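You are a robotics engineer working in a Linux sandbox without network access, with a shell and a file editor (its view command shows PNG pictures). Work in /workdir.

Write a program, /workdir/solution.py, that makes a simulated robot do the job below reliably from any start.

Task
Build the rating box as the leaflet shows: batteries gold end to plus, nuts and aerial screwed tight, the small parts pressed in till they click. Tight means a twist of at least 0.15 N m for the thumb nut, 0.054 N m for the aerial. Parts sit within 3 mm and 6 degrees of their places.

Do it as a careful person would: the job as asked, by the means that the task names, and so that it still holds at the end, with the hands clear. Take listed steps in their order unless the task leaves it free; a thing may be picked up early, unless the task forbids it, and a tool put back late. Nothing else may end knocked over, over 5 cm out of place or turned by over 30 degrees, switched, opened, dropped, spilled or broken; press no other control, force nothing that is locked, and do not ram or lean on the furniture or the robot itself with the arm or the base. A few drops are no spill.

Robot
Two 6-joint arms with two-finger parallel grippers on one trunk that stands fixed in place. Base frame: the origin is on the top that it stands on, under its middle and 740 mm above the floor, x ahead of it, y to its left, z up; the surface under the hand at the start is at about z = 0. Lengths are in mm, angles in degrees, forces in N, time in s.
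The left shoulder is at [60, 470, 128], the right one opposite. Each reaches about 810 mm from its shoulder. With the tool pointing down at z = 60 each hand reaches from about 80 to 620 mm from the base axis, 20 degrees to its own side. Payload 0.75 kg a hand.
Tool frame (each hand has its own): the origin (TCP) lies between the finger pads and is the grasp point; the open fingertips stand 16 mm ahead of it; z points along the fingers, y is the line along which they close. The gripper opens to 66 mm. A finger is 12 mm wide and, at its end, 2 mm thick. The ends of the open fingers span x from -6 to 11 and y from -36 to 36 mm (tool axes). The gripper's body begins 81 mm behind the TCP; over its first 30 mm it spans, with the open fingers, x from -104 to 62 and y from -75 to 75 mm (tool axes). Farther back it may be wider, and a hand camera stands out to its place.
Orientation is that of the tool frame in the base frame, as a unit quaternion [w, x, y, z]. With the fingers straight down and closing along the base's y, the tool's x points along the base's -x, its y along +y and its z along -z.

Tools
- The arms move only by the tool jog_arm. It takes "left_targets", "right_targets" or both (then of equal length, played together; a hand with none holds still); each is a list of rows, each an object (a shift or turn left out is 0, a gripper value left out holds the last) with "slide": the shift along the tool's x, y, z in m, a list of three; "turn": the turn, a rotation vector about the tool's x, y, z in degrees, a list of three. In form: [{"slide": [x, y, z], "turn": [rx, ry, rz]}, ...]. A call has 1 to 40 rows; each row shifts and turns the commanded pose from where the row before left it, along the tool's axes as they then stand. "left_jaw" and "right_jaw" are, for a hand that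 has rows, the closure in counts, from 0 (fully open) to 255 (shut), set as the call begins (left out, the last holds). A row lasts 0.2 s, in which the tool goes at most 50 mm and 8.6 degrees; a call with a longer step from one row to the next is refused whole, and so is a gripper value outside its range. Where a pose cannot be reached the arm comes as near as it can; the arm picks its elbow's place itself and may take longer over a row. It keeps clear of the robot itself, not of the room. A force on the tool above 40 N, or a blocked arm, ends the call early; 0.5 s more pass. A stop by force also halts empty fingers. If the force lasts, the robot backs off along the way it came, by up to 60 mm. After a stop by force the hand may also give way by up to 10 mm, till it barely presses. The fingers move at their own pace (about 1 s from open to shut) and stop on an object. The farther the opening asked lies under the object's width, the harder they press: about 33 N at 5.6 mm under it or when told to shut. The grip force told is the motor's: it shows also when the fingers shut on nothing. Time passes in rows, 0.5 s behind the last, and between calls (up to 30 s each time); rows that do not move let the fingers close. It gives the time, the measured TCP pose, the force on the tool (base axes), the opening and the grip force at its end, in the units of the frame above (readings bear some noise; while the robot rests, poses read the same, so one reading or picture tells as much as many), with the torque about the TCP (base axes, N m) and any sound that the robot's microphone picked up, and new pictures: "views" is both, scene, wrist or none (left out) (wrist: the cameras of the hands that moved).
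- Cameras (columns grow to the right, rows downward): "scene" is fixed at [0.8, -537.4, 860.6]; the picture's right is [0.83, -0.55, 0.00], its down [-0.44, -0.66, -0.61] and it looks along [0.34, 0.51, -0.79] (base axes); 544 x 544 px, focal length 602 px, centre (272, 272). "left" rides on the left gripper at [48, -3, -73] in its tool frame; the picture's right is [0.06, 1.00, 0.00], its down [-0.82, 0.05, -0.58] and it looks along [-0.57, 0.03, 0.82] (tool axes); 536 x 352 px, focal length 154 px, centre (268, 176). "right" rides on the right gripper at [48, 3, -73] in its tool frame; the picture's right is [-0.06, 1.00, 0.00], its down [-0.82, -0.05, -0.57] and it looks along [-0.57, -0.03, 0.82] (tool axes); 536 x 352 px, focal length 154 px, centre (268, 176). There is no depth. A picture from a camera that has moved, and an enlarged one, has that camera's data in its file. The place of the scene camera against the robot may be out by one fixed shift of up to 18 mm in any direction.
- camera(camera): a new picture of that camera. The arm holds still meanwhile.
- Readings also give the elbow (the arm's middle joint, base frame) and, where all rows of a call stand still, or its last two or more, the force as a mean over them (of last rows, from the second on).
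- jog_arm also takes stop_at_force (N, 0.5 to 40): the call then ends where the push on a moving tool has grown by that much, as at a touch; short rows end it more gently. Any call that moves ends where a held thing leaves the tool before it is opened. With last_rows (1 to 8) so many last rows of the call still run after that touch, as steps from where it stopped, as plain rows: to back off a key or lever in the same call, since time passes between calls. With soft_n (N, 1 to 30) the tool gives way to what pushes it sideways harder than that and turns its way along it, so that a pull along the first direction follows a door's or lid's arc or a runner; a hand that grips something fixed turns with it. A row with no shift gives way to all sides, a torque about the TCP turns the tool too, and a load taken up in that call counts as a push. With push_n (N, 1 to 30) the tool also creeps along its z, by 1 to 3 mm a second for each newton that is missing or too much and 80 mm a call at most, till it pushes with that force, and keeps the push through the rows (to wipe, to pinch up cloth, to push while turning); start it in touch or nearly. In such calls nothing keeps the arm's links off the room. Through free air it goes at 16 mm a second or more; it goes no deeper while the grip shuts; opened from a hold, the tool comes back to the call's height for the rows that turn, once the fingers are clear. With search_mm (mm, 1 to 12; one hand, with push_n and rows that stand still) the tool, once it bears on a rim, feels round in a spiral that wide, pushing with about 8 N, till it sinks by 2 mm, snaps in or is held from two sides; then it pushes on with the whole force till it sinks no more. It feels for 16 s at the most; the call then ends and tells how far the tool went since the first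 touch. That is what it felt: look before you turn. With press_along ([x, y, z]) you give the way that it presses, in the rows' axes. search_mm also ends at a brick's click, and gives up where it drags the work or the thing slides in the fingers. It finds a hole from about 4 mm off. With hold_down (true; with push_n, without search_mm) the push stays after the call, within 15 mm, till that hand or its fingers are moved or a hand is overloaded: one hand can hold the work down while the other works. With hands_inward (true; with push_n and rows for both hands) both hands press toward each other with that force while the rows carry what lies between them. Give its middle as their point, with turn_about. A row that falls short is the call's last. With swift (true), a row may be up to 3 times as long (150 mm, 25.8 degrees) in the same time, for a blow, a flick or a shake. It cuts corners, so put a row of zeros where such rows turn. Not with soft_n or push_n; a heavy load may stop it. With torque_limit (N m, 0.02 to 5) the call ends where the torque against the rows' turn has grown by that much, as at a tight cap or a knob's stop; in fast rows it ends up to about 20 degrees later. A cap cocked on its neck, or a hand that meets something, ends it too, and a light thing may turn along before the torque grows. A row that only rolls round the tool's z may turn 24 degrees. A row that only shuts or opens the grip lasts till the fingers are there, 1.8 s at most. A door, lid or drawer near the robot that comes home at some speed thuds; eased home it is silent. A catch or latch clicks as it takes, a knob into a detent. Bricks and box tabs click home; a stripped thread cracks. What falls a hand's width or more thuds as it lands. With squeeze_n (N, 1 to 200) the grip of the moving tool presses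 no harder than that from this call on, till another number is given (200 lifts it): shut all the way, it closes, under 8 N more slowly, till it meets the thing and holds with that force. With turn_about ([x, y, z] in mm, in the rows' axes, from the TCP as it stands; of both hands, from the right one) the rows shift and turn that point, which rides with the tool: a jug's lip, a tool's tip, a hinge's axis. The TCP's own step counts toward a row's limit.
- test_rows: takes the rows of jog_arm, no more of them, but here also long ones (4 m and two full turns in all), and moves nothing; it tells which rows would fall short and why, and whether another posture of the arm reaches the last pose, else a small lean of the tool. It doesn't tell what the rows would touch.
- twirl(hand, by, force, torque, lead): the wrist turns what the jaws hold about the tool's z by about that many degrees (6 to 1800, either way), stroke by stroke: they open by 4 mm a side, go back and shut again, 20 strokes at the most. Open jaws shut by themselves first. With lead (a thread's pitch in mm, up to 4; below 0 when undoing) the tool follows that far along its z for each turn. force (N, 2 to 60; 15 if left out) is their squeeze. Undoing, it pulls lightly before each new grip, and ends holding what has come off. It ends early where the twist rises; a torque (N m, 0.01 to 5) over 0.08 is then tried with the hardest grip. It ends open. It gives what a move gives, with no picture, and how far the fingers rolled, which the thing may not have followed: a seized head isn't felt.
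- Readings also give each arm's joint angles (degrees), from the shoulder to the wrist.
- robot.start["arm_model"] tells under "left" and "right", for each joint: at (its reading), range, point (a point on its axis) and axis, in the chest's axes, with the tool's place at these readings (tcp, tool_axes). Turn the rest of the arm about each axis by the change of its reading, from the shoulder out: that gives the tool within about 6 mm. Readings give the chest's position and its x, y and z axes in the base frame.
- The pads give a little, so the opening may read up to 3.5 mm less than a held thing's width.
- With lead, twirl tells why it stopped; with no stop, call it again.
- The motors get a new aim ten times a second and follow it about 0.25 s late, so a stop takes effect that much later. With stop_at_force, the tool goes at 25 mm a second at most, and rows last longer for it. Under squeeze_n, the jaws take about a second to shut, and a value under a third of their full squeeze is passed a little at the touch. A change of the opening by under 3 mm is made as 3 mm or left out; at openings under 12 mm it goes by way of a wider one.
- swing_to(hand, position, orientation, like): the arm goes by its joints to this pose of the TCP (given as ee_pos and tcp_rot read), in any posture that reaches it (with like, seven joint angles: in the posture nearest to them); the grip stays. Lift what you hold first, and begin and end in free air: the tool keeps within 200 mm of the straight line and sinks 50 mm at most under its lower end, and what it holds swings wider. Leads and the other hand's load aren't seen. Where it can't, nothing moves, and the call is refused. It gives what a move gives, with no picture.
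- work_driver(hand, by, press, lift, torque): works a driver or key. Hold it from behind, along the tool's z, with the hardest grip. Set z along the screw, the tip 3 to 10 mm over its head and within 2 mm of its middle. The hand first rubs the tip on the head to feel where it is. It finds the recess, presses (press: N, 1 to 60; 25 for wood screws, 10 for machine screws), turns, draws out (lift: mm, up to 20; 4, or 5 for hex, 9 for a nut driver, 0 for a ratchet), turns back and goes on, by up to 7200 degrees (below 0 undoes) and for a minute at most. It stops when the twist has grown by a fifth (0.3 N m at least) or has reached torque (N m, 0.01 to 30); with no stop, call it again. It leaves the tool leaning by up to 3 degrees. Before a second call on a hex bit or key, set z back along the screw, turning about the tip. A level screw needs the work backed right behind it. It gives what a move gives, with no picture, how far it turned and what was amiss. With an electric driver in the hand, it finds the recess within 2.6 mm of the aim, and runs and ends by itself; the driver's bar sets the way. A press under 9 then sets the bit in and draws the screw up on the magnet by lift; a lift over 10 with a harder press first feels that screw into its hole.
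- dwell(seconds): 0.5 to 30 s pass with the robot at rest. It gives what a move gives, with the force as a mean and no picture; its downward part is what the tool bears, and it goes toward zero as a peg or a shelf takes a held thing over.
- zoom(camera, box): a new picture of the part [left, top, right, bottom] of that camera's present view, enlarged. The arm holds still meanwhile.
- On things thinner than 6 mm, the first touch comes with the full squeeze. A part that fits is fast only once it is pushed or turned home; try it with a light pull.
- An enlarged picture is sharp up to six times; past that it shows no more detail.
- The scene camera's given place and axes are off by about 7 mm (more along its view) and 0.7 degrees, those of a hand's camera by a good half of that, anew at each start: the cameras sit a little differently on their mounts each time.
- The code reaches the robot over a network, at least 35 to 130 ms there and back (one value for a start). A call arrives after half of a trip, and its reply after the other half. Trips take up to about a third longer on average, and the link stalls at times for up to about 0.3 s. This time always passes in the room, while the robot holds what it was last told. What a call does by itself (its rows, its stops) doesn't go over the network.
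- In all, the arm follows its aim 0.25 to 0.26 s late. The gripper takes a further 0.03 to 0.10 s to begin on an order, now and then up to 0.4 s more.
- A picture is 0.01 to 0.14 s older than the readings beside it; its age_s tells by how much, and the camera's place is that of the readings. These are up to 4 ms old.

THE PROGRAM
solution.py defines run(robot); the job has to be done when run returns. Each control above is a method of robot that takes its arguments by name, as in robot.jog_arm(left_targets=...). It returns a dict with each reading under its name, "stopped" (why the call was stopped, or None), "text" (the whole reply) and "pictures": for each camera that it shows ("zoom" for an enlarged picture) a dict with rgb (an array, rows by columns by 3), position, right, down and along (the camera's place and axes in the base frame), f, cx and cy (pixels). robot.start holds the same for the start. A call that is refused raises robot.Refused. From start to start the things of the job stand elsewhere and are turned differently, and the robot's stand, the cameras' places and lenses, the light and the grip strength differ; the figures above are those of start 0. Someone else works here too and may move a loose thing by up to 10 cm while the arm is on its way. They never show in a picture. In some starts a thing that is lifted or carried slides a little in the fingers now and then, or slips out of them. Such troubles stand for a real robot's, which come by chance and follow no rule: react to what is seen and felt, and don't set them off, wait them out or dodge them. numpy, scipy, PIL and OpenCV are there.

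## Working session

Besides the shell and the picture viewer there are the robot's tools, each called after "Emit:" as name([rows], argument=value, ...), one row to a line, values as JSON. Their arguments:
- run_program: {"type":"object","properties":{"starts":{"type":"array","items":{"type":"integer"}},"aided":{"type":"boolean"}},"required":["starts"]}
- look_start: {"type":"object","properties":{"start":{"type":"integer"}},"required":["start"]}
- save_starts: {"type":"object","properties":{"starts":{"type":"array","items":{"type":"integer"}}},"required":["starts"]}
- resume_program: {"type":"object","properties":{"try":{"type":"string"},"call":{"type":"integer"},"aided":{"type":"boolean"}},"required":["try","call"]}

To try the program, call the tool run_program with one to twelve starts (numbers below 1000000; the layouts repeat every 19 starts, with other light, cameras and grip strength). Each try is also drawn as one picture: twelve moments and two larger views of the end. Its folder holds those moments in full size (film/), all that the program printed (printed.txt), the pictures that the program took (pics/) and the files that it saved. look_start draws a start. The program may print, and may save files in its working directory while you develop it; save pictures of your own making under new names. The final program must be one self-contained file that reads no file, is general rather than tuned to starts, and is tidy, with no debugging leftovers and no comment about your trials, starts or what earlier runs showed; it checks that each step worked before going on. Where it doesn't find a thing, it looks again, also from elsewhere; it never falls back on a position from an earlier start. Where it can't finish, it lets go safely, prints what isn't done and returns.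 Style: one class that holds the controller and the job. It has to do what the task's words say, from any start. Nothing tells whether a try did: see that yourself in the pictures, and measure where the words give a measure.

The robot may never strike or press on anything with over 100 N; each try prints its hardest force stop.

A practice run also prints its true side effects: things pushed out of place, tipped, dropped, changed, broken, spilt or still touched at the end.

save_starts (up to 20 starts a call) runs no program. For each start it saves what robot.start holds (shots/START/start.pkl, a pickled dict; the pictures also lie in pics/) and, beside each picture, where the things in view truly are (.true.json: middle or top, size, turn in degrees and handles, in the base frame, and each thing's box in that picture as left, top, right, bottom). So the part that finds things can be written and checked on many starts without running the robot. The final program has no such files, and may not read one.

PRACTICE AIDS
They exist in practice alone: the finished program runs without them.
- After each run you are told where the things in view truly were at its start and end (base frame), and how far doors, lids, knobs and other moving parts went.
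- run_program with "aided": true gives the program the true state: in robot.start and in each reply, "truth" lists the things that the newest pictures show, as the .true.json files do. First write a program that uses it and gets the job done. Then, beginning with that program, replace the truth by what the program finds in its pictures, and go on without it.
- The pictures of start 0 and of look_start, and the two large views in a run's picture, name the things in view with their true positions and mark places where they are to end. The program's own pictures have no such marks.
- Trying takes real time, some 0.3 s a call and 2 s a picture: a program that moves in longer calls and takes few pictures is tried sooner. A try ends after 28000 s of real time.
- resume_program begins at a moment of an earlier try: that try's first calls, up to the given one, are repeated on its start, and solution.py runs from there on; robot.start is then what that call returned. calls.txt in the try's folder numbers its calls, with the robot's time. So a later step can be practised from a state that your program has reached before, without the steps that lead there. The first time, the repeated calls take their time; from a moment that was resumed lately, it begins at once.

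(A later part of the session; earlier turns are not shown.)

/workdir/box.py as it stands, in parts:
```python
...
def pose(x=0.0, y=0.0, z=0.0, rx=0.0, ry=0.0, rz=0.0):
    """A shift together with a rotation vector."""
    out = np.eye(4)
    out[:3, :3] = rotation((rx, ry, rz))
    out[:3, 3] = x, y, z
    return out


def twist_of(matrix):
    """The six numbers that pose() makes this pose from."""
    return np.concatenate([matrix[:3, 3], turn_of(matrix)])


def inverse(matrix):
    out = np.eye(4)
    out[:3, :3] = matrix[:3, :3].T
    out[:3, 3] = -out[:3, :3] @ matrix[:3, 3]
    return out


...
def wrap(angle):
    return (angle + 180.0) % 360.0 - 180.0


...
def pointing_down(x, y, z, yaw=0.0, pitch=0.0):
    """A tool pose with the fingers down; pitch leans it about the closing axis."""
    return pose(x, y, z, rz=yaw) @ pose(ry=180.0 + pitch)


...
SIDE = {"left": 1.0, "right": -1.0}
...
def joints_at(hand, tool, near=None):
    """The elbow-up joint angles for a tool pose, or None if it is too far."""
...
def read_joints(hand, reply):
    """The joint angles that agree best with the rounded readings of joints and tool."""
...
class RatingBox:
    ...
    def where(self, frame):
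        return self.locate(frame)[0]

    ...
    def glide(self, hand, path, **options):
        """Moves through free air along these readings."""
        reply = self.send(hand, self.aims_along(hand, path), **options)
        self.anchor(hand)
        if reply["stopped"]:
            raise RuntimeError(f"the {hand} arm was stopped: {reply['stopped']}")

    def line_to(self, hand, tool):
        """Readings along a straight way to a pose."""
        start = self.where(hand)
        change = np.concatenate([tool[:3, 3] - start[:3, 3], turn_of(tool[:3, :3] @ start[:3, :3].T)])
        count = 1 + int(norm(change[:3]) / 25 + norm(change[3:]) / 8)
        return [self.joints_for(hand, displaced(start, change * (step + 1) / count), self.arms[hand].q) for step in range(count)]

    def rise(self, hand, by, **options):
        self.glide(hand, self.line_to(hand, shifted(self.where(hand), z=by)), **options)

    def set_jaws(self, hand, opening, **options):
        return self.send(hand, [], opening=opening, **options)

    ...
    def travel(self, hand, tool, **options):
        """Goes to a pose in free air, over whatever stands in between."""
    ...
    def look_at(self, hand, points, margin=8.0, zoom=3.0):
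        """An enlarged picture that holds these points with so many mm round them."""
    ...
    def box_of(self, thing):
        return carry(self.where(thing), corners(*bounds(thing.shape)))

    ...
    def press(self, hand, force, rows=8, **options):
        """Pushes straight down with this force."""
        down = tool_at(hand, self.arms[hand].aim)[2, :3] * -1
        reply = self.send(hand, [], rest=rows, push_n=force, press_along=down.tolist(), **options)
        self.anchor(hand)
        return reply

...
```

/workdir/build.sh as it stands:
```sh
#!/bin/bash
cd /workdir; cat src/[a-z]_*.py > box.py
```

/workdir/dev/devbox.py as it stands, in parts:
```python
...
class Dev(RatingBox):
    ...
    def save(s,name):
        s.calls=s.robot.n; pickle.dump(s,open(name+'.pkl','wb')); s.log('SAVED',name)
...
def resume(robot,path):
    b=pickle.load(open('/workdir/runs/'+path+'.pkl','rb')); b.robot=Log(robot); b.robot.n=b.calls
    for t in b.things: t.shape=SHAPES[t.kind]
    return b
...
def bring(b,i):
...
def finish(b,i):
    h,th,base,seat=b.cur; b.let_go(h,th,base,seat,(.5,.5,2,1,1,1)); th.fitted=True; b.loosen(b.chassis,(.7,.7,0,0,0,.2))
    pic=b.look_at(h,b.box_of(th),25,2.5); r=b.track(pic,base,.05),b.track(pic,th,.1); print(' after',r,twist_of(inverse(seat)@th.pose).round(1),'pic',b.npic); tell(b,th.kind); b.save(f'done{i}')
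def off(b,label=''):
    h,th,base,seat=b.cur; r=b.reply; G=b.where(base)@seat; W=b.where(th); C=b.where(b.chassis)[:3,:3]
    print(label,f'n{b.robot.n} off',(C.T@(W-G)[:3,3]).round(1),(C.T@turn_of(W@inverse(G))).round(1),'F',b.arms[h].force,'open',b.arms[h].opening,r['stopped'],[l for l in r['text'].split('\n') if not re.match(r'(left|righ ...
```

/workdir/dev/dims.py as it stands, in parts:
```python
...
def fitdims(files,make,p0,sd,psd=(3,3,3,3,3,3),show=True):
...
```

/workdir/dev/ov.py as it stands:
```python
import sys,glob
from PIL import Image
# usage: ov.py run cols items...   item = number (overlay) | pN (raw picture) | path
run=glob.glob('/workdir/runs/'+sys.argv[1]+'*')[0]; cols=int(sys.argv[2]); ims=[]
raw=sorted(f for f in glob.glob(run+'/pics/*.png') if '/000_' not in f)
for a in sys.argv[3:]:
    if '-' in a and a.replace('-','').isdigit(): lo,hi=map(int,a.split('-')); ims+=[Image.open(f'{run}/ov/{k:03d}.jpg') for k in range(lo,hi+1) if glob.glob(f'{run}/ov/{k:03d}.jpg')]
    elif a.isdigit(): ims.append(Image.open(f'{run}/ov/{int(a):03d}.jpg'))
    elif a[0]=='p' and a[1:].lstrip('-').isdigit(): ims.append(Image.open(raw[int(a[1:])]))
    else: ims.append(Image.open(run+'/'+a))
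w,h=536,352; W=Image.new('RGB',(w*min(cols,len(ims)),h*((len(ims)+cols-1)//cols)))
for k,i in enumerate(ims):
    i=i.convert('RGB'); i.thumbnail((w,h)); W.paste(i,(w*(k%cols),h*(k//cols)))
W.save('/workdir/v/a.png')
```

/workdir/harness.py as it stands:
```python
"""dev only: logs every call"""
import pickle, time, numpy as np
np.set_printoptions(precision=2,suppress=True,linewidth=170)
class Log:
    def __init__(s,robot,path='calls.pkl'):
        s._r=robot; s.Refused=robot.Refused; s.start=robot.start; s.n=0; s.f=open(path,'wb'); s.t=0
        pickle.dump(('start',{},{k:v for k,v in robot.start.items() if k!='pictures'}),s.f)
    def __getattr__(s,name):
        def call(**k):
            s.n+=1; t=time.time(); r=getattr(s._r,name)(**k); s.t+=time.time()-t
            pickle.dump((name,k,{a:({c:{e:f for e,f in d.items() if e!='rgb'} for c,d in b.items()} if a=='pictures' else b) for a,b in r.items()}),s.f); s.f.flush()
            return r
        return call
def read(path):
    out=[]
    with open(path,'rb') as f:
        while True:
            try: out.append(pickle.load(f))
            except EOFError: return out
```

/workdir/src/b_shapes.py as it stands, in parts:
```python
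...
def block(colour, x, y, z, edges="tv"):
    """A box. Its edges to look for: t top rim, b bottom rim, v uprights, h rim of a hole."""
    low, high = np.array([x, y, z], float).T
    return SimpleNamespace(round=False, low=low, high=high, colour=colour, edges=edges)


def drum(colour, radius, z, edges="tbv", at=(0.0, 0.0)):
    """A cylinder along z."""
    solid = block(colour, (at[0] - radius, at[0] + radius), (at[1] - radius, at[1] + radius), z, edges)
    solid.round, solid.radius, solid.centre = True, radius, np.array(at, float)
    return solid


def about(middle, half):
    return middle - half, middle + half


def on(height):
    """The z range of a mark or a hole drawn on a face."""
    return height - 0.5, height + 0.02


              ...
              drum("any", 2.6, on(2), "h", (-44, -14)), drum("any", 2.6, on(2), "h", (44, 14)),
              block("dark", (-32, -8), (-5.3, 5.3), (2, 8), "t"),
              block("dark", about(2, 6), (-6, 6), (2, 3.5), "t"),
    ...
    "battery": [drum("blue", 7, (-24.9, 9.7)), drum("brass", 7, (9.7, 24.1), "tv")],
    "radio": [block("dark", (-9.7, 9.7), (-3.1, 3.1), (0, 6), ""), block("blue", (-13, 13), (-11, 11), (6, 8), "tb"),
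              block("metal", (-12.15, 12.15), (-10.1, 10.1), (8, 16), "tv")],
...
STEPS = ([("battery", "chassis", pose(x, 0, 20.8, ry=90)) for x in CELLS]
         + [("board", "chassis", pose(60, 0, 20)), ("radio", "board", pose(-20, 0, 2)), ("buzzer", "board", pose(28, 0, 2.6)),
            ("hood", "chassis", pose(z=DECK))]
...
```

```bash
cd /workdir; cat > /tmp/f.py <<'E'
import sys; sys.path[:0]=['/workdir/dev']
from devbox import *
def facing(hand,x,y,z,roll,yaw=0):
    return pose(x,y,z,rz=yaw)@pose(rx=90*SIDE[hand])@pose(rz=roll)
for x,z in((200,220),(270,220),(330,220),(270,300)):
  for roll in (90,45,135,0,180):
    for h in SIDE:
        T=facing(h,x,0,z,roll*SIDE[h]); q0=joints_at(h,pointing_down(250,SIDE[h]*100,250))
        q=joints_at(h,T); print(x,z,roll,h,T[:3,0].round(1),q.round(0),np.array([*q[:3],wrap(q[3]+180),-q[4],wrap(q[5]+180)]).round(0)) if h=='left' else 0
print(q0)
E
python /tmp/f.py
```

```text
200 220 90 left [0. 0. 1.] [ 63.   5. 128. 142.  49.  27.] [  63.    5.  128.  -38.  -49. -153.]
200 220 45 left [0.7 0.  0.7] [ 63.   5. 128. 142.  49.  72.] [  63.    5.  128.  -38.  -49. -108.]
200 220 135 left [-0.7  0.   0.7] [ 63.   5. 128. 142.  49. -18.] [ 63.   5. 128. -38. -49. 162.]
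200 220 0 left [1. 0. 0.] [ 63.   5. 128. 142.  49. 117.] [ 63.   5. 128. -38. -49. -63.]
200 220 180 left [-1.  0.  0.] [ 63.   5. 128. 142.  49. -63.] [ 63.   5. 128. -38. -49. 117.]
270 220 90 left [0. 0. 1.] [ 52.  10. 120. 130.  53.  36.] [  52.   10.  120.  -50.  -53. -144.]
270 220 45 left [0.7 0.  0.7] [ 52.  10. 120. 130.  53.  81.] [ 52.  10. 120. -50. -53. -99.]
270 220 135 left [-0.7  0.   0.7] [ 52.  10. 120. 130.  53.  -9.] [ 52.  10. 120. -50. -53. 171.]
270 220 0 left [1. 0. 0.] [ 52.  10. 120. 130.  53. 126.] [ 52.  10. 120. -50. -53. -54.]
270 220 180 left [-1.  0.  0.] [ 52.  10. 120. 130.  53. -54.] [ 52.  10. 120. -50. -53. 126.]
330 220 90 left [0. 0. 1.] [ 45.  16. 110. 121.  55.  44.] [  45.   16.  110.  -59.  -55. -136.]
330 220 45 left [0.7 0.  0.7] [ 45.  16. 110. 121.  55.  89.] [ 45.  16. 110. -59. -55. -91.]
330 220 135 left [-0.7  0.   0.7] [ 45.  16. 110. 121.  55.  -1.] [ 45.  16. 110. -59. -55. 179.]
330 220 0 left [1. 0. 0.] [ 45.  16. 110. 121.  55. 134.] [ 45.  16. 110. -59. -55. -46.]
330 220 180 left [-1.  0.  0.] [ 45.  16. 110. 121.  55. -46.] [ 45.  16. 110. -59. -55. 134.]
270 300 90 left [0. 0. 1.] [ 52.   2. 113. 118.  44.  53.] [  52.    2.  113.  -62.  -44. -127.]
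270 300 45 left [0.7 0.  0.7] [ 52.   2. 113. 118.  44.  98.] [ 52.   2. 113. -62. -44. -82.]
270 300 135 left [-0.7  0.   0.7] [ 52.   2. 113. 118.  44.   8.] [  52.    2.  113.  -62.  -44. -172.]
270 300 0 left [1. 0. 0.] [ 52.   2. 113. 118.  44. 143.] [ 52.   2. 113. -62. -44. -37.]
270 300 180 left [-1.  0.  0.] [ 52.   2. 113. 118.  44. -37.] [ 52.   2. 113. -62. -44. 143.]
[62.82 11.58 70.8  -0.   97.62 62.82]
```

```bash
cd /workdir; cat > solution.py <<'E'
import sys; sys.path[:0]=['/workdir/dev']
from devbox import *
def facing(hand,x,y,z,roll,yaw=0):
    return pose(x,y,z,rz=yaw)@pose(rx=90*SIDE[hand])@pose(rz=roll)
def run(robot):
    b=resume(robot,'021_start2/hover3'); h,th,base,seat=b.cur
    b.rise('left',60)
    b.travel('left',pointing_down(270,200,260))
    b.travel('left',facing('left',270,30,230,45)); print(b.arms['left'].q)
    b.travel('right',facing('right',270,-60,230,-135)); print(b.arms['right'].q)
    for y in (-40,-15):
        b.glide('right',b.line_to('right',facing('right',270,y,230,-135)),pace=10); print(b.reply['text'][-300:]); print(twist_of(inverse(b.where('left'))@b.where('right')))
        pic=b.look_at('right',b.box_of(th),10,4)
    b.glide('right',b.line_to('right',facing('right',270,-15,230,-45)),pace=10)
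    pic=b.look_at('right',b.box_of(th),10,4)
    b.glide('right',b.line_to('right',facing('right',270,-15,230,-135)),pace=10)
    b.set_jaws('right',50)
    for y in (0,8,14):
        b.glide('right',b.line_to('right',facing('right',270,y,230,-135)),pace=5); print(b.reply['text'][-300:]); print(twist_of(inverse(b.where('left'))@b.where('right')))
    pic=b.look_at('right',b.box_of(th),10,2)
    robot.camera(camera='scene')
E
```

```text
(no output)
```

Emit:
resume_program(try="021_start2", call=133, aided=true)

```text
start 2: the program ran to its end; ended at 291 s after 17 calls; force stops 0; side effects: rating radio is still touched; picture: runs/023_start2/film.png
truly, at the start (base frame, mm): rating box chassis middle [296.0, 46.0, 33.0], turned 90.0 degrees; circuit board middle [232.0, 347.0, 22.0], turned -108.0 degrees; rating box hood middle [393.0, 8.0, 28.0], turned 89.0 degrees; battery middle [373.0, 258.0, 15.0], turned -94.0 degrees; battery middle [423.0, 255.0, 15.0], turned -94.0 degrees; radio module middle [356.0, 328.0, 8.0], turned 180.0 degrees; buzzer middle [468.0, 161.0, 8.0], turned 106.0 degrees; thumb nut middle [134.0, -181.0, 9.0], turned -107.0 degrees; thumb nut middle [282.0, -194.0, 9.0], turned -138.0 degrees; red push button middle [337.0, -233.0, 12.0], turned 146.0 degrees; orange push button middle [92.0, -297.0, 12.0], turned 159.0 degrees; yellow push button middle [410.0, -228.0, 12.0], turned 18.0 degrees; green push button middle [196.0, 2.0, 12.0], turned -51.0 degrees; blue push button middle [503.0, -268.0, 12.0], turned 147.0 degrees; volume knob middle [312.0, -350.0, 9.0], turned 124.0 degrees; lamp lens middle [226.0, -312.0, 10.0], turned 95.0 degrees
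truly, at the end (base frame, mm): rating box chassis middle [296.0, 46.0, 33.0], turned 90.0 degrees; circuit board middle [297.0, 105.0, 24.0], turned 90.0 degrees; rating box hood middle [393.0, 8.0, 28.0], turned 89.0 degrees; battery middle [295.0, -62.0, 21.0], turned 90.0 degrees; battery middle [296.0, 2.0, 21.0], turned 89.0 degrees; radio module middle [279.0, 15.0, 227.0], turned 0.0 degrees; buzzer middle [468.0, 161.0, 8.0], turned 106.0 degrees; thumb nut middle [134.0, -181.0, 9.0], turned -107.0 degrees; thumb nut middle [282.0, -194.0, 9.0], turned -138.0 degrees; red push button middle [337.0, -233.0, 12.0], turned 146.0 degrees; orange push button middle [92.0, -297.0, 12.0], turned 159.0 degrees; yellow push button middle [410.0, -228.0, 12.0], turned 18.0 degrees; green push button middle [196.0, 2.0, 12.0], turned -51.0 degrees; blue push button middle [503.0, -268.0, 12.0], turned 147.0 degrees; volume knob middle [312.0, -350.0, 9.0], turned 124.0 degrees; lamp lens middle [226.0, -312.0, 10.0], turned 95.0 degrees
[ 49.93   6.89 122.93 125.49  54.54  83.24]
[ 44.45   2.42 128.44 126.77  58.85   1.31]
ht_opening: 66.0
right_grip_force: 0.1
right_joint angles: [46.8, 4.1, 0.0, 125.7, 128.5, 55.8, 0.5]
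right_elbow: [115.0, -410.9, 423.0]
right joints allow a turn about the tool's z of: [170.0, -170.0]
chest position: [0.1, -0.1, 128.0]
chest axes: [[1.0, 0.0, 0.0], [0.0, 1.0, 0.0], [0.0, 0.0, 1.0]]
[   0.3    -2.54   71.08 -126.36 -127.94   -0.53]
ht_opening: 66.0
right_grip_force: 0.0
right_joint angles: [49.7, 7.1, 0.0, 121.4, 130.5, 53.5, 0.0]
right_elbow: [122.2, -397.1, 418.0]
right joints allow a turn about the tool's z of: [170.0, -170.0]
chest position: [0.1, -0.1, 128.0]
chest axes: [[1.0, 0.0, 0.0], [0.0, 1.0, 0.0], [0.0, 0.0, 1.0]]
[   1.77   -1.     45.88 -125.95 -128.09   -0.83]
t_opening: 50.0
right_grip_force: 0.0
right_joint angles: [51.0, 8.8, 0.0, 118.7, 131.6, 52.1, -0.4]
right_elbow: [126.1, -389.2, 415.1]
right joints allow a turn about the tool's z of: [170.0, -170.0]
chest position: [0.1, -0.1, 128.0]
chest axes: [[1.0, 0.0, 0.0], [0.0, 1.0, 0.0], [0.0, 0.0, 1.0]]
[   5.1     0.65   32.35 -125.67 -128.79   -0.99]
_opening: 50.0
right_grip_force: 0.0
right_joint angles: [52.3, 10.3, 0.0, 117.4, 132.9, 51.5, -0.4]
right_elbow: [129.0, -381.0, 413.1]
right joints allow a turn about the tool's z of: [170.0, -170.0]
chest position: [0.1, -0.1, 128.0]
chest axes: [[1.0, 0.0, 0.0], [0.0, 1.0, 0.0], [0.0, 0.0, 1.0]]
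[   1.69    0.43   22.19 -126.53 -127.78   -1.1 ]
_opening: 50.0
right_grip_force: 0.1
right_joint angles: [52.8, 10.9, 0.0, 115.9, 132.7, 50.6, -0.4]
right_elbow: [130.1, -378.2, 411.0]
right joints allow a turn about the tool's z of: [170.0, -170.0]
chest position: [0.1, -0.1, 128.0]
chest axes: [[1.0, 0.0, 0.0], [0.0, 1.0, 0.0], [0.0, 0.0, 1.0]]
[   3.38    1.1    15.79 -125.84 -128.47   -0.7 ]
```

```bash
cd /workdir; python dev/ov.py 023 3 40-43 p-5 p-4 p-3 p-2 p-1
```

```text
(no output)
```

View /workdir/v/a.png

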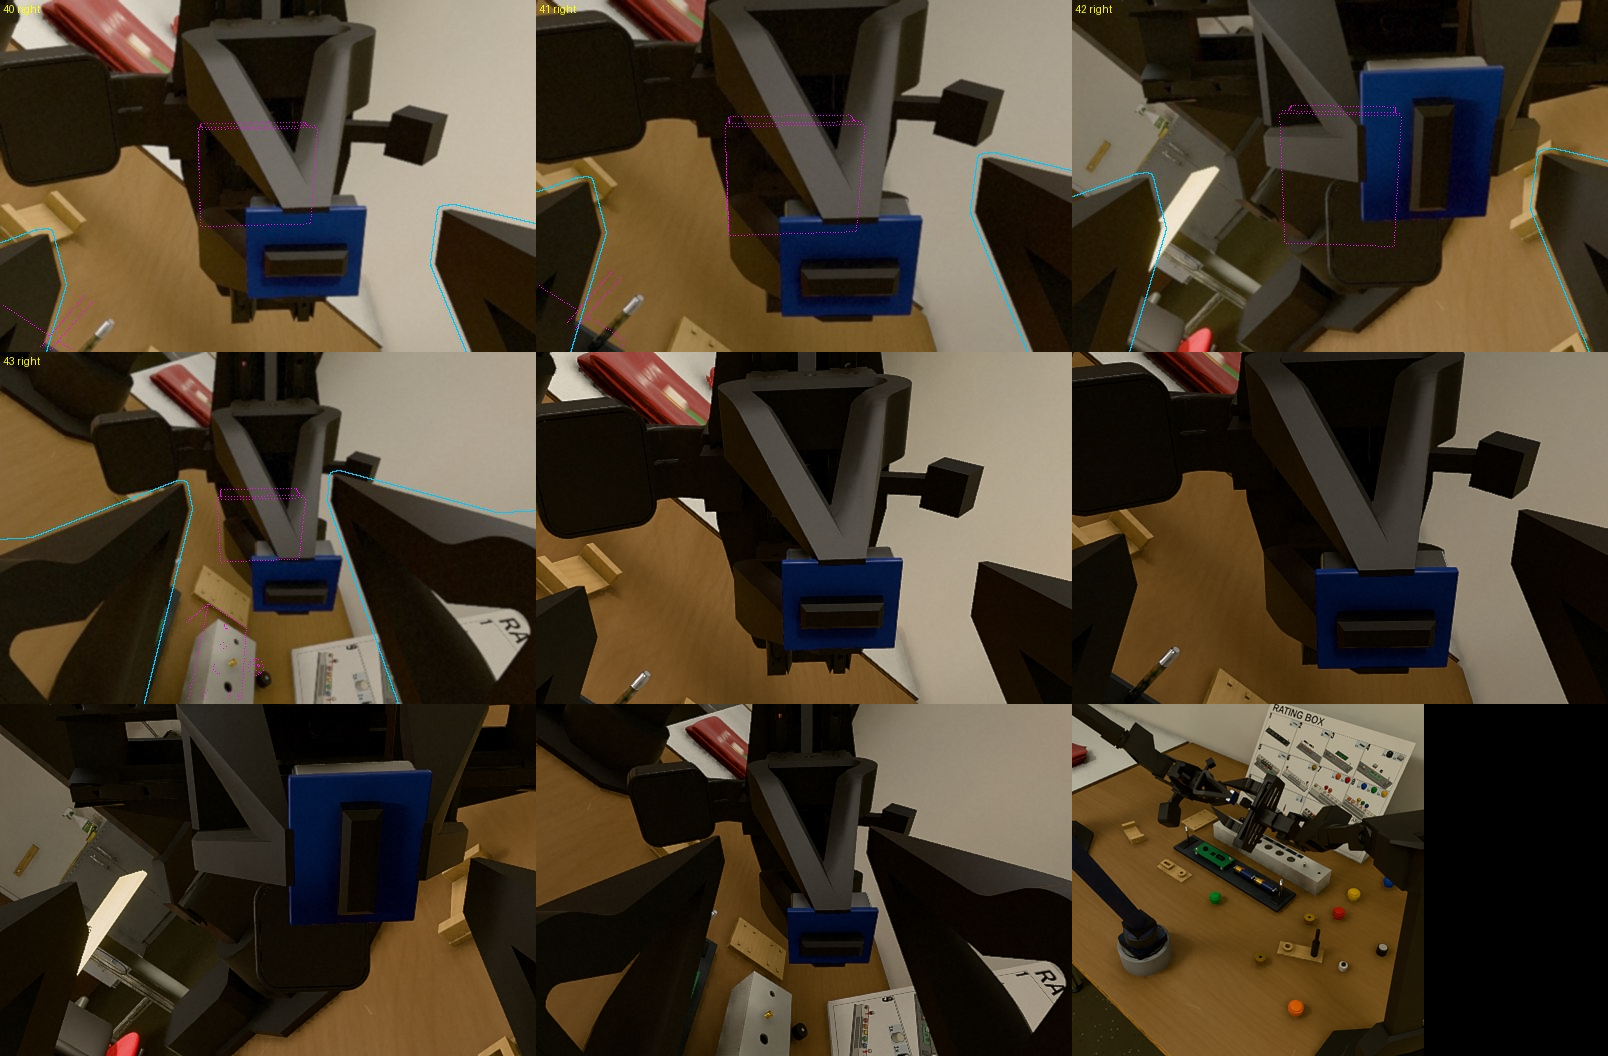

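```bash
cd /workdir; cat dev/data.py; ls runs/021_start2/tr; cat > /tmp/d.py <<'E'
import sys; sys.path[:0]=['/workdir/dev']
from dims import *
def make(x0,x1,w,h,i0,i1,iw):
    return [block("green", (-52, 52), (-21, 21), (0, 2), "t"),
              drum("any", 2.6, on(2), "h", (-44, -14)), drum("any", 2.6, on(2), "h", (44, 14)),
              block("dark", (x0, x1), (-w, w), (2, h), "tb"), block("dark",(i0,i1),(-iw,iw),on(h),"t"),
              block("dark", about(2, 6), (-6, 6), (2, 3.5), "t"),
              drum("dark", 6.2, (2, 8), "tbv", (28, 0)),drum("dark", 3.8, on(8), "t", (28, 0))]
ims,P=fitdims(['021_start2/tr/028_board.pkl','021_start2/tr/029_board.pkl','021_start2/tr/031_board.pkl','021_start2/tr/034_board.pkl'],make,(-32,-8,5.3,8,-29.5,-10.5,3.3),(2,2,1,1,2,2,1),psd=(1,1,1,1,1,1))
W=Image.new('RGB',(1600,900))
for k,im in enumerate(ims):
    W.paste(Image.fromarray(im).crop((200,100,320,352)).resize((400,840),Image.LANCZOS),(400*k,0))
W.save('/workdir/v/a.png')
E
python /tmp/d.py
```

```text
import sys; sys.path[:0]=['/workdir','/workdir/src']
import glob,json,pickle,numpy as np
from PIL import Image
from harness import read
def shots(run):
    """[(hand, reply with picture rgb, kind)] of a run, start pictures first"""
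    C=read(run+'/calls.pkl'); files=sorted(glob.glob(run+'/pics/*.png')); out=[]
    st=C[0][2]
    for h in('left','right'):
        p=json.load(open(f'{run}/pics/000_{h}.json')); p['rgb']=np.array(Image.open(f'{run}/pics/000_{h}.png').convert('RGB')); out.append((h,st,p))
    files=[f for f in files if '/000_' not in f]; k=0
    for name,args,r in C[1:]:
        if name in('zoom','camera'):
            p=dict(list(r['pictures'].values())[0]); p['rgb']=np.array(Image.open(files[k]).convert('RGB')); k+=1; out.append((args['camera'],r,p))
    return out
RUNS=['runs/013_start0']+[f'runs/014_start{s}' for s in(1,2,4,6,7,8,15)]
def sheet(ims,cols=2,out='v/a.png'):
    h=max(i.shape[0] for i in ims);w=max(i.shape[1] for i in ims); W=np.zeros((h*((len(ims)+cols-1)//cols),w*cols,3),np.uint8)
    for k,i in enumerate(ims): W[h*(k//cols):h*(k//cols)+i.shape[0],w*(k%cols):w*(k%cols)+i.shape[1]]=i
    Image.fromarray(W).save(out)
017_battery.pkl
018_battery.pkl
019_battery.pkl
019_chassis.pkl
020_battery.pkl
020_chassis.pkl
021_battery.pkl
021_chassis.pkl
022_battery.pkl
022_chassis.pkl
023_battery.pkl
024_battery.pkl
025_battery.pkl
025_chassis.pkl
026_battery.pkl
026_chassis.pkl
027_battery.pkl
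027_chassis.pkl
028_board.pkl
029_board.pkl
030_board.pkl
030_chassis.pkl
031_board.pkl
031_chassis.pkl
032_board.pkl
032_chassis.pkl
033_board.pkl
033_chassis.pkl
034_board.pkl
034_chassis.pkl
035_radio.pkl
036_radio.pkl
037_board.pkl
037_radio.pkl
038_board.pkl
038_radio.pkl
039_board.pkl
039_radio.pkl
040_board.pkl
040_radio.pkl
041_buzzer.pkl
042_buzzer.pkl
043_board.pkl
043_buzzer.pkl
044_board.pkl
044_buzzer.pkl
045_board.pkl
045_buzzer.pkl
p [-35.45  -9.2    5.52   7.7  -29.39  -9.4    5.53] +- [0.35 0.22 0.05 0.36 0.36 0.27 0.06] share [0.93 0.97 0.81 0.97]
 pose change [[0.0, 0.0, 0.2, -0.2, -0.3, -0.0], [0.0, 0.0, 0.0, -0.1, -0.3, -0.0], [0.0, 0.1, -0.4, 0.5, 0.1, 0.1], [0.0, 0.2, 0.1, -0.1, -0.1, 0.0]]
```

View /workdir/v/a.png

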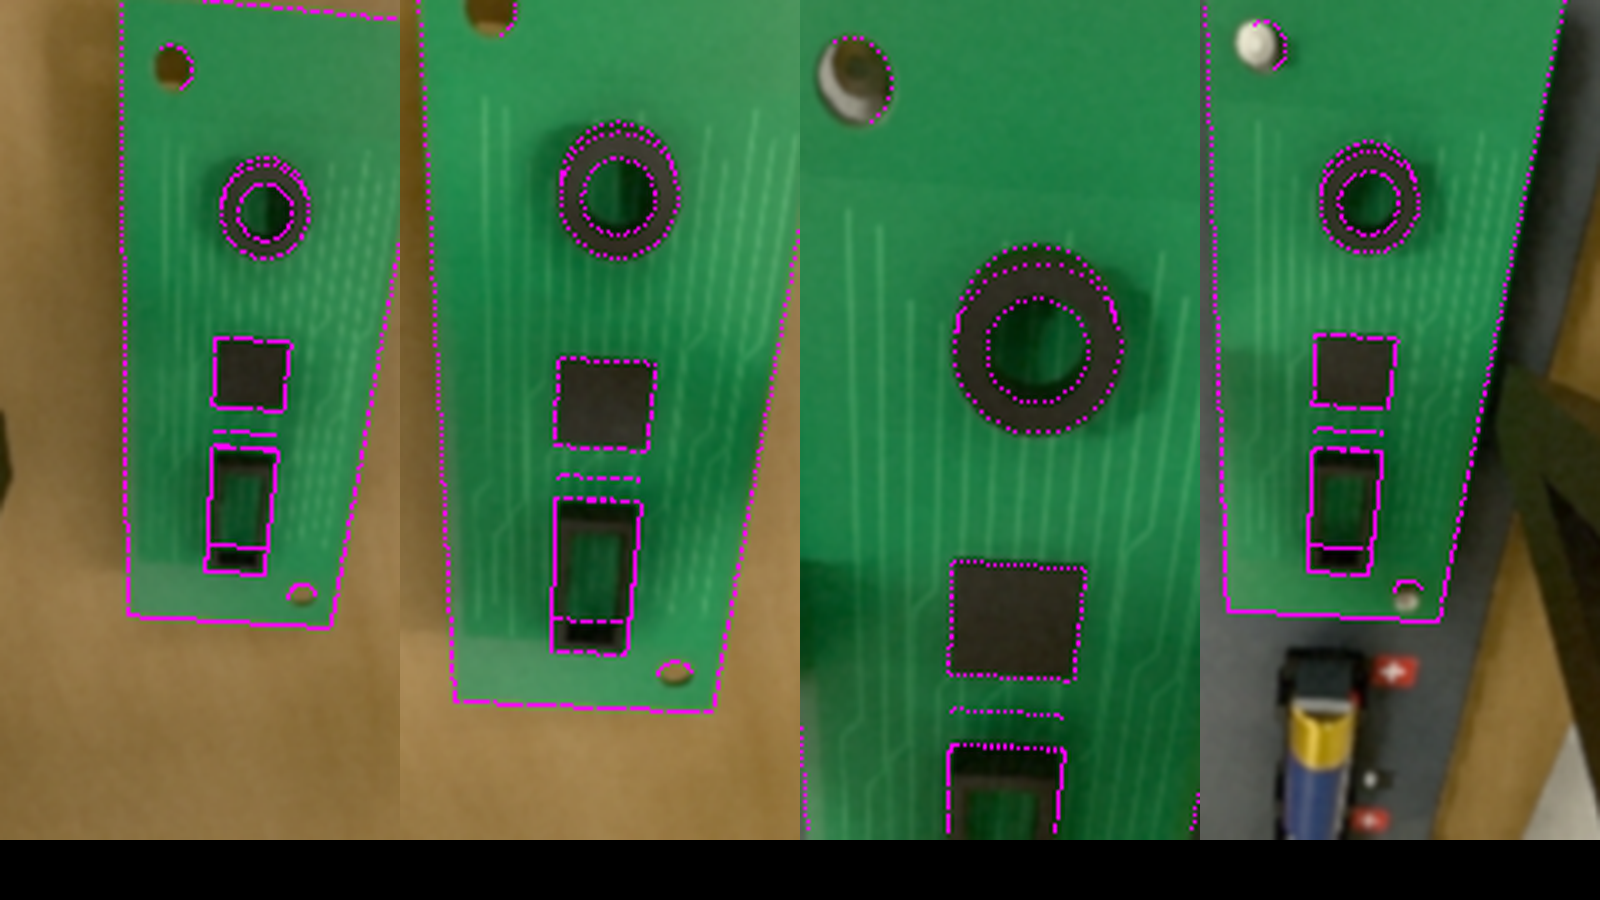

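```bash
cd /workdir; sed -i 's/(-32,-8,5.3,8,-29.5,-10.5,3.3)/(-35.5,-12.5,5.5,8,-33.3,-14.7,3.3)/' /tmp/d.py; python /tmp/d.py
python - <<'E'
import re
p='/workdir/src/b_shapes.py'; s=open(p).read()
s=s.replace('block("dark", (-32, -8), (-5.3, 5.3), (2, 8), "t"),','block("dark", about(-24, 11.5), (-5.5, 5.5), (2, 8), "tb"),\n              block("any", about(-24, 9.3), (-3.3, 3.3), on(8), ""),')
s=s.replace('pose(-20, 0, 2)','pose(-24, 0, 2)').replace('block("dark", (-9.7, 9.7), (-3.1, 3.1), (0, 6), "")','block("dark", (-9, 9), (-3, 3), (0, 6), "")')
open(p,'w').write(s)
E
./build.sh; cat > solution.py <<'E'
import sys; sys.path[:0]=['/workdir/dev']
from devbox import *
def run(robot):
    b=resume(robot,'021_start2/done2')
    for i in (3,4):
        h,th,base,seat=bring(b,i); off(b,'hover')
        for f in (5,20):
            b.press(h,f); off(b,f'press{f}')
        finish(b,i)
    h,th,base,seat=bring(b,5); off(b,'hover')
E
```

```text
p [-35.67 -12.88   5.56   7.53 -35.54 -12.87   3.26] +- [0.25 0.12 0.05 0.21 0.28 0.2  0.07] share [0.98 0.98 0.88 0.97]
 pose change [[0.0, 0.0, 0.1, -0.0, -0.3, -0.0], [0.0, 0.0, -0.0, 0.0, -0.2, -0.0], [0.0, 0.0, -0.1, 0.2, 0.1, 0.0], [0.0, 0.2, 0.1, -0.1, -0.1, 0.0]]
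```

Emit:
resume_program(try="021_start2", call=110, aided=true)

```text
start 2: the program ran to its end; ended at 384 s after 77 calls; force stops 0; side effects: rating hood is still touched; picture: runs/024_start2/film.png
truly, at the start (base frame, mm): rating box chassis middle [296.0, 46.0, 33.0], turned 90.0 degrees; circuit board middle [232.0, 347.0, 22.0], turned -108.0 degrees; rating box hood middle [393.0, 8.0, 28.0], turned 89.0 degrees; battery middle [373.0, 258.0, 15.0], turned -94.0 degrees; battery middle [423.0, 255.0, 15.0], turned -94.0 degrees; radio module middle [356.0, 328.0, 8.0], turned 180.0 degrees; buzzer middle [468.0, 161.0, 8.0], turned 106.0 degrees; thumb nut middle [134.0, -181.0, 9.0], turned -107.0 degrees; thumb nut middle [282.0, -194.0, 9.0], turned -138.0 degrees; red push button middle [337.0, -233.0, 12.0], turned 146.0 degrees; orange push button middle [92.0, -297.0, 12.0], turned 159.0 degrees; yellow push button middle [410.0, -228.0, 12.0], turned 18.0 degrees; green push button middle [196.0, 2.0, 12.0], turned -51.0 degrees; blue push button middle [503.0, -268.0, 12.0], turned 147.0 degrees; volume knob middle [312.0, -350.0, 9.0], turned 124.0 degrees; lamp lens middle [226.0, -312.0, 10.0], turned 95.0 degrees
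truly, at the end (base frame, mm): rating box chassis middle [296.0, 46.0, 33.0], turned 90.0 degrees; circuit board middle [296.0, 106.0, 24.0], turned 90.0 degrees; rating box hood middle [289.0, 54.0, 53.0], turned 89.0 degrees; battery middle [295.0, 2.0, 21.0], turned 89.0 degrees; radio module middle [296.0, 82.0, 34.0], turned 86.0 degrees; buzzer middle [296.0, 134.0, 31.0], turned 50.0 degrees; thumb nut middle [134.0, -181.0, 9.0], turned -107.0 degrees; thumb nut middle [282.0, -194.0, 9.0], turned -138.0 degrees; red push button middle [337.0, -233.0, 12.0], turned 146.0 degrees; orange push button middle [92.0, -297.0, 12.0], turned 159.0 degrees; green push button middle [196.0, 2.0, 12.0], turned -51.0 degrees; blue push button middle [503.0, -268.0, 12.0], turned 147.0 degrees; volume knob middle [312.0, -350.0, 9.0], turned 124.0 degrees; lamp lens middle [226.0, -312.0, 10.0], turned 95.0 degrees; aerial middle [217.0, -252.0, 42.0], turned -155.0 degrees; module holder middle [205.0, 150.0, 6.0], turned -90.0 degrees
3 radio left final True pick True opening 20.8 pic 36
(True, True) in hand [-0.4  0.3 -2.1  0.6  0.7  0.7] pic 40
hover n138 off [-2.6  2.2 10.8] [ 0.1 -0.1 -0.3] F [-0.5  0.4  0.8] open 20.8 None []
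press5 n139 off [-1.2  2.7  5.1] [ 0.4 -0.  -0.3] F [-0.2 -1.   1.1] open 20.8 None []
press20 n140 off [-1.9  2.4  4.6] [ 0.   0.6 -0.3] F [-4.7  6.4 19.3] open 20.8 None []
 after (True, True) [-0.7  0.4  1.6  0.7  3.4 -2.8] pic 41
  chassis [296.0, 46.0, 33.0] 90.0 | radio module [36.  0. 34.] -4.0 13 
4 buzzer left final True pick True opening 16.5 pic 43
(True, True) in hand [-1.1  0.4 -0.6  2.1  4.2 -0.4] pic 46
hover n164 off [ 0.3 -0.8  9.8] [-0.   0.2 -0.2] F [-0.5 -0.6  1.7] open 16.5 None []
press5 n165 off [ 0.9 -0.2 -0.2] [ 0.1  0.4 -0.3] F [-1.3  1.1  7. ] open 16.5 None []
press20 n166 off [ 0.3 -0.6 -1.6] [-0.2  0.8 -0.3] F [-5.3  5.4 20.6] open 16.5 None ['heard: snap']
 after (True, True) [ 0.1  0.   0.3 -0.2 -0.3  0. ] pic 47
  chassis [296.0, 46.0, 33.0] 90.0 | buzzer [88.  0. 31.] -40.0 0 
5 hood right final True pick True opening 55.4 pic 49
(True, None) in hand [ 0.3 -0.  -1.1  0.6 -0.2  0.2] pic 51
hover n187 off [-0.5 -0.  15.7] [ 0.2  0.1 -0.1] F [ 0.4  1.1 -0.4] open 55.4 None []
```

```bash
cd /workdir; cat runs/024_start2/log.txt; python dev/ov.py 024 3 37-41 48-51
```

```text
112  pic35 radio True score 0.89 share 0.88 moved [ 1.1  2.4 -0.4  0.1  0.1 -0.6]
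116  settle 4 [1.  1.  0.4] [ 0.  -0.2  0. ]
117  pic36 radio True score 0.95 share 0.90 moved [ 0.   0.3 -0.4  0.1  0.1  0.2]
121  settle 4 [-0.9 -0.3 -0. ] [-0.  -0.1 -0.4]
126  pic37 radio True score 0.73 share 0.78 moved [ 0.2  0.6  0.1  0.9 -0.6 -0. ]
126  pic37 board True score 0.88 share 0.98 moved [ 0.6 -1.7  0.5 -0.6 -0.1  0.1]
128  settle 2 [ 0.3  0.3 -0.4] [-0.1 -0.  -0.1]
129  pic38 radio True score 0.77 share 0.83 moved [ 0.   0.2  0.3  0.2  0.4 -0.2]
129  pic38 board True score 0.90 share 0.89 moved [-0.1 -0.2  0.1 -0.1  0.1  0. ]
132  settle 3 [0.6 0.2 0.4] [0.2 0.1 0.2]
133  pic39 radio True score 0.77 share 0.80 moved [-0.   0.1  0.2  0.1  0.3 -0.3]
133  pic39 board True score 0.91 share 0.90 moved [-0.3 -0.   0.  -0.   0.   0. ]
137  settle 4 [-2.3 -1.5  0.6] [ 0.   0.  -0.1]
138  pic40 radio True score 0.76 share 0.83 moved [-0.   0.   0.1 -0.   0.2 -0.2]
138  pic40 board True score 0.90 share 0.90 moved [ 0.2  0.1  0.1  0.  -0.1 -0. ]
138 SAVED hover3
143  pic41 board True score 0.85 share 0.98 moved [-0.1  0.5 -0.1  0.   0.  -0. ]
143  pic41 radio True score 0.65 share 0.83 moved [-0.5 -0.6  1.6 -3.4  0.8 -3. ]
144 SAVED done3
146  pic42 buzzer True score 0.95 share 0.95 moved [-3.9  4.1  0.6  0.3  0.  -5. ]
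147  settle 1 [-0.1 -0.7  1. ] [-0.3 -0.2 -0.3]
148  pic43 buzzer True score 0.94 share 0.92 moved [-0.2 -0.1  0.3 -0.  -0.1 -0.9]
152  settle 4 [0.9 0.3 0.8] [-0.1 -0.3  0.2]
157  pic44 buzzer True score 0.75 share 0.98 moved [-0.7  0.8 -0.5  3.   3.1  0.1]
157  pic44 board True score 0.86 share 0.93 moved [-0.2 -1.1  0.5 -0.2  0.   0.1]
158  settle 1 [ 0.1 -0.2 -0.3] [-0.   0.   0.5]
159  pic45 buzzer True score 0.70 share 0.92 moved [-0.2  0.1  0.   0.3  0.5  0. ]
159  pic45 board True score 0.85 share 0.95 moved [-0.6 -0.  -0.   0.   0.1  0. ]
163  settle 4 [0.6 1.1 0.2] [-0.1  0.  -0.2]
164  pic46 buzzer True score 0.66 share 0.97 moved [-0.  -0.   0.  -0.1  0.1 -0. ]
164  pic46 board True score 0.85 share 0.95 moved [ 0.2  0.1  0.1  0.  -0.1  0. ]
164 SAVED hover4
166   reply None snap
169  pic47 board True score 0.84 share 0.94 moved [-0.1  0.6 -0.   0.1 -0.1  0.1]
169  pic47 buzzer True score 0.82 share 0.92 moved [ 0.1 -0.1  0.2 -0.3  0.  -0. ]
170 SAVED done4
173  pic48 hood True score 0.92 share 0.93 moved [10.3 -5.6  1.9  1.2 -0.6  0.4]
175  settle 2 [ 0.6 -0.4  0.6] [ 0.1 -0.  -0.4]
176  pic49 hood True score 0.92 share 0.89 moved [ 0.2  0.3  0.2  0.1 -0.1 -0.1]
177  settle 1 [-0.8 -0.2  0.2] [-0.2  0.2  0.3]
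182  pic50 hood True score 0.93 share 0.72 moved [ 0.2  0.   0.1  0.3 -0.4 -0. ]
186  settle 4 [ 0.  -0.2 -1.9] [ 0.2  0.3 -0.2]
187  pic51 hood True score 0.95 share 0.71 moved [ 0.1 -0.  -0.  -0.1 -0.  -0. ]
187 SAVED hover5
```

View /workdir/v/a.png

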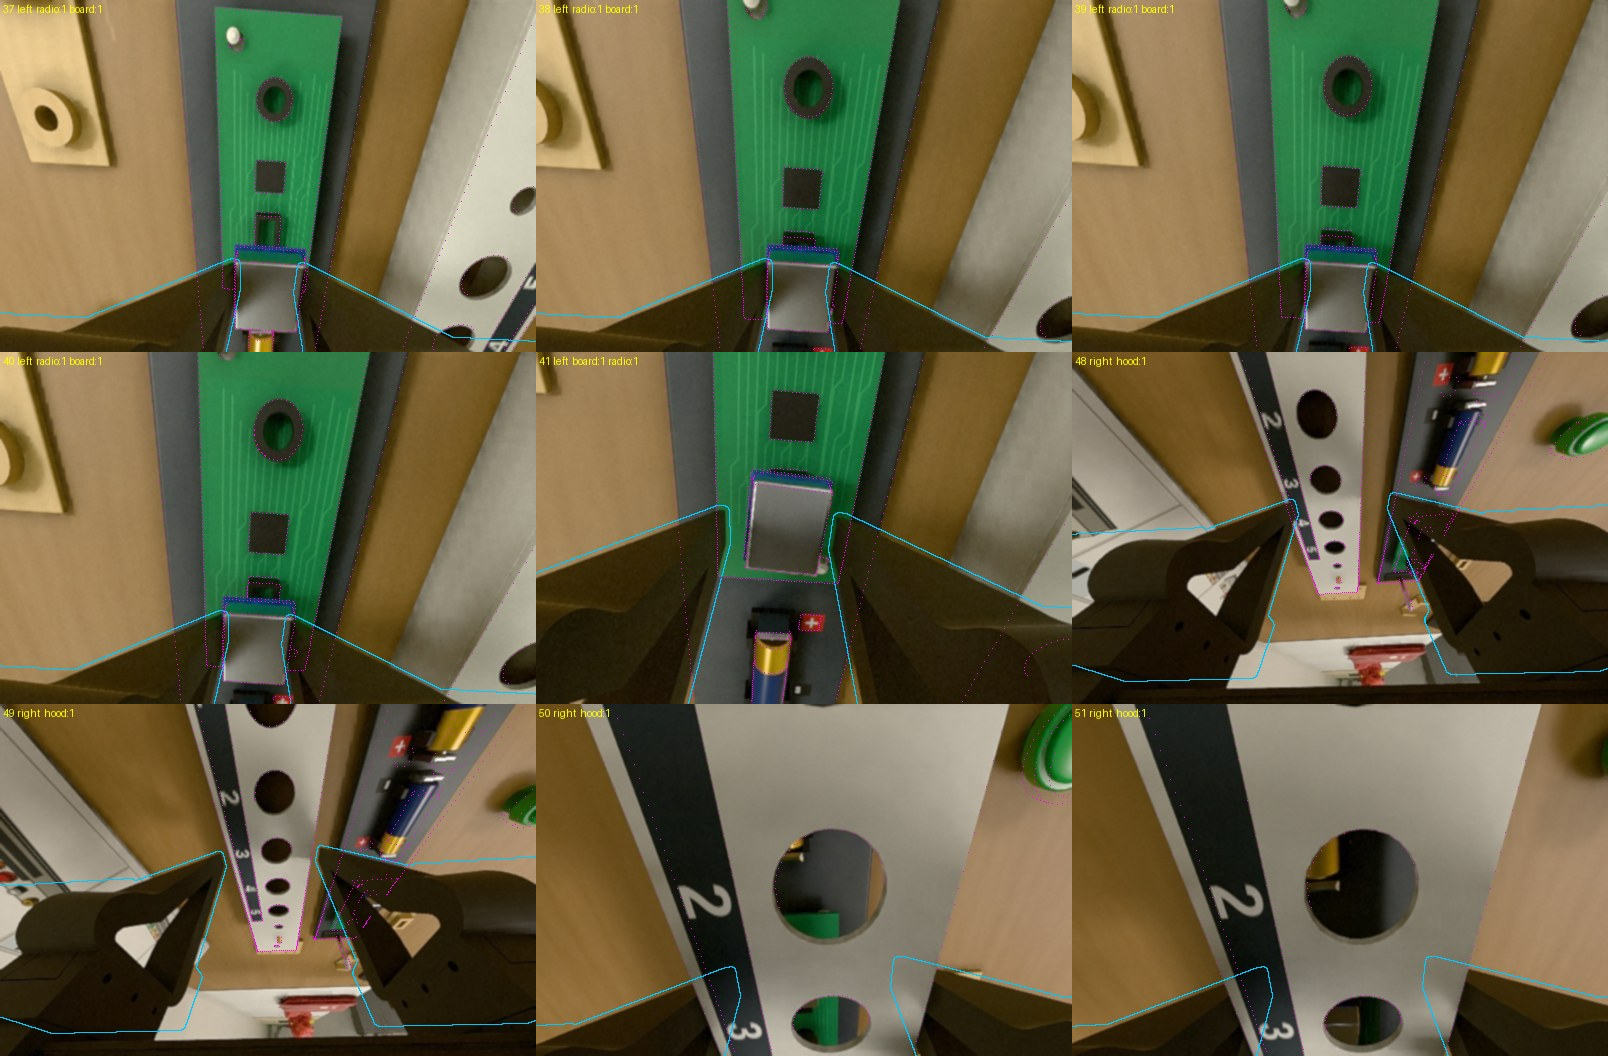

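```bash
cd /workdir; cat > /tmp/s.py <<'E'
import sys; sys.path[:0]=['/workdir/dev']
from devbox import *
from harness import read
C=read('runs/024_start2/calls.pkl')
n=110
for name,a,r in C[1:]:
    n+=1
    if name=='jog_arm' and 126<n<138:
        h='left'; q=read_joints(h,r); rows=a['left_targets']
        T=np.eye(4)
        for w in rows:
            if w: T=T@pose(*(1000*np.array(w['slide'])),*w['turn'])
        print(n,len(rows),q.round(2),r['left_ee_pos'],twist_of(T).round(2),r['left_wrist_force'],r['time_s'])
E
python /tmp/s.py; sed -n 1,200p kin.py | head -60
```

```text
127 14 [ 59.61  25.77  87.9   -1.95  65.5  -31.57] [298.9, 74.8, 52.3] [ 1.79 -1.32 34.41  0.82 -1.58 -1.13] [-0.2, 0.1, -0.3] 247.9
128 16 [ 59.52  25.8   87.86  -1.96  65.86 -31.98] [299.1, 76.1, 52.2] [ 1.03 -0.21 -0.36  0.21  0.41  0.22] [1.1, 0.1, 0.4] 251.7
130 15 [ 59.88  25.62  88.18  -2.27  65.46 -31.04] [297.3, 75.2, 52.1] [-0.57 -0.56 -0.34 -0.32 -0.22 -0.35] [0.1, -0.6, 1.0] 255.7
131 16 [ 59.5   25.37  88.38  -2.01  65.2  -31.85] [299.3, 76.3, 53.2] [ 0.41  1.18 -0.37  0.06 -0.14  0.1 ] [0.0, -0.7, 1.2] 259.4
132 16 [ 59.61  25.7   87.87  -2.16  65.81 -31.3 ] [299.1, 75.8, 53.0] [-0.73 -0.84  0.6   0.02  0.24 -0.21] [-0.4, 1.0, 0.8] 263.2
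134 14 [ 60.08  25.66  88.65  -2.34  65.12 -30.58] [295.3, 75.9, 49.6] [-0.39 -0.94  0.53 -0.39 -0.28 -0.14] [-0.8, 1.5, 0.1] 267.0
135 16 [ 59.6   25.42  88.02  -2.34  64.89 -31.39] [301.0, 73.8, 54.6] [-0.27  2.94 -2.75 -0.28 -0.39  0.02] [-0.5, 0.5, 0.4] 270.8
136 15 [ 59.63  25.19  88.73  -2.25  65.1  -30.77] [298.3, 77.4, 52.9] [ 1.68 -3.06  2.05  0.31  0.54 -0.28] [1.2, 0.3, 1.2] 274.4
137 16 [ 60.16  25.43  88.3   -2.37  65.25 -30.68] [295.8, 74.0, 53.0] [-1.89 -0.18  0.43 -0.14 -0.03  0.33] [-0.5, 0.4, 0.8] 278.2
from lib0 import *
def fk(q,side):
    # side=+1 left, -1 right ; q = 6 joint readings (deg)
    R=rv([0,0,-side*q[0]]); p=np.array([60,470*side,128.0]); ax=[];pt=[]
    ax.append(np.array([0,0,-side*1.]));pt.append(p.copy())
    ax.append(R[:,1]);pt.append(p.copy())
    R=R@rv([0,q[1],0]); p=p+R@np.array([59.55,0,300])
    ax.append(R[:,1]);pt.append(p.copy())
    R=R@rv([0,q[2]-90,0]); p=p+R@np.array([300,0,0])
    ax.append(-side*R[:,0]);pt.append(p.copy())
    R=R@rv([-side*q[3],0,0])
    ax.append(R[:,1]);pt.append(p.copy())
    R=R@rv([0,q[4],0])
    ax.append(-side*R[:,0]);pt.append(p.copy())
    R=R@rv([-side*q[5],0,0]); p=p+R@np.array([199.7,0,0])
    R=R@np.array([[0,0,1.],[0,1,0],[-1,0,0]])
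    J=np.array([np.r_[np.cross(a,p-c)*np.pi/180,a] for a,c in zip(ax,pt)]).T
    return p,R,J
def ik(p,R,q,side):
    q=np.array(q,float)
    for i in range(8):
        a,A,J=fk(q,side); q=q+np.linalg.solve(J,np.r_[p-a,lg(R@A.T)])
    return q
def jq(r,h): return np.delete(np.array(r[h+'_joint angles']),2)
def ikq(r,h):
    sd=1 if h=='left' else -1
    return ik(np.array(r[h+'_ee_pos']),Rq(r[h+'_tcp_rot']),jq(r,h),sd)
def grav(q,side):
    """rough gravity torques (N m) about each joint"""
    p,R,J=fk(q,side); 
    A=rv([0,0,-side*q[0]]);sh=np.array([60,470*side,128.]);A=A@rv([0,q[1],0]);el=sh+A@np.array([59.55,0,300]);A=A@rv([0,q[2]-90,0]);wr=el+A@np.array([300,0,0])
    pts=[sh,sh,el,el,wr,wr]
    ms=[(0.8,(sh*.3+el*.7),1),(0.75,(el*.45+wr*.55),2),(0.9,p+R@np.array([-15,0,-105]),5)]
    t=np.zeros(6)
    for m,c,last in ms:
        for j in range(last+1): t[j]+=np.cross((c-pts[j])/1000,[0,0,-9.81*m])@J[3:,j]
    return t
```

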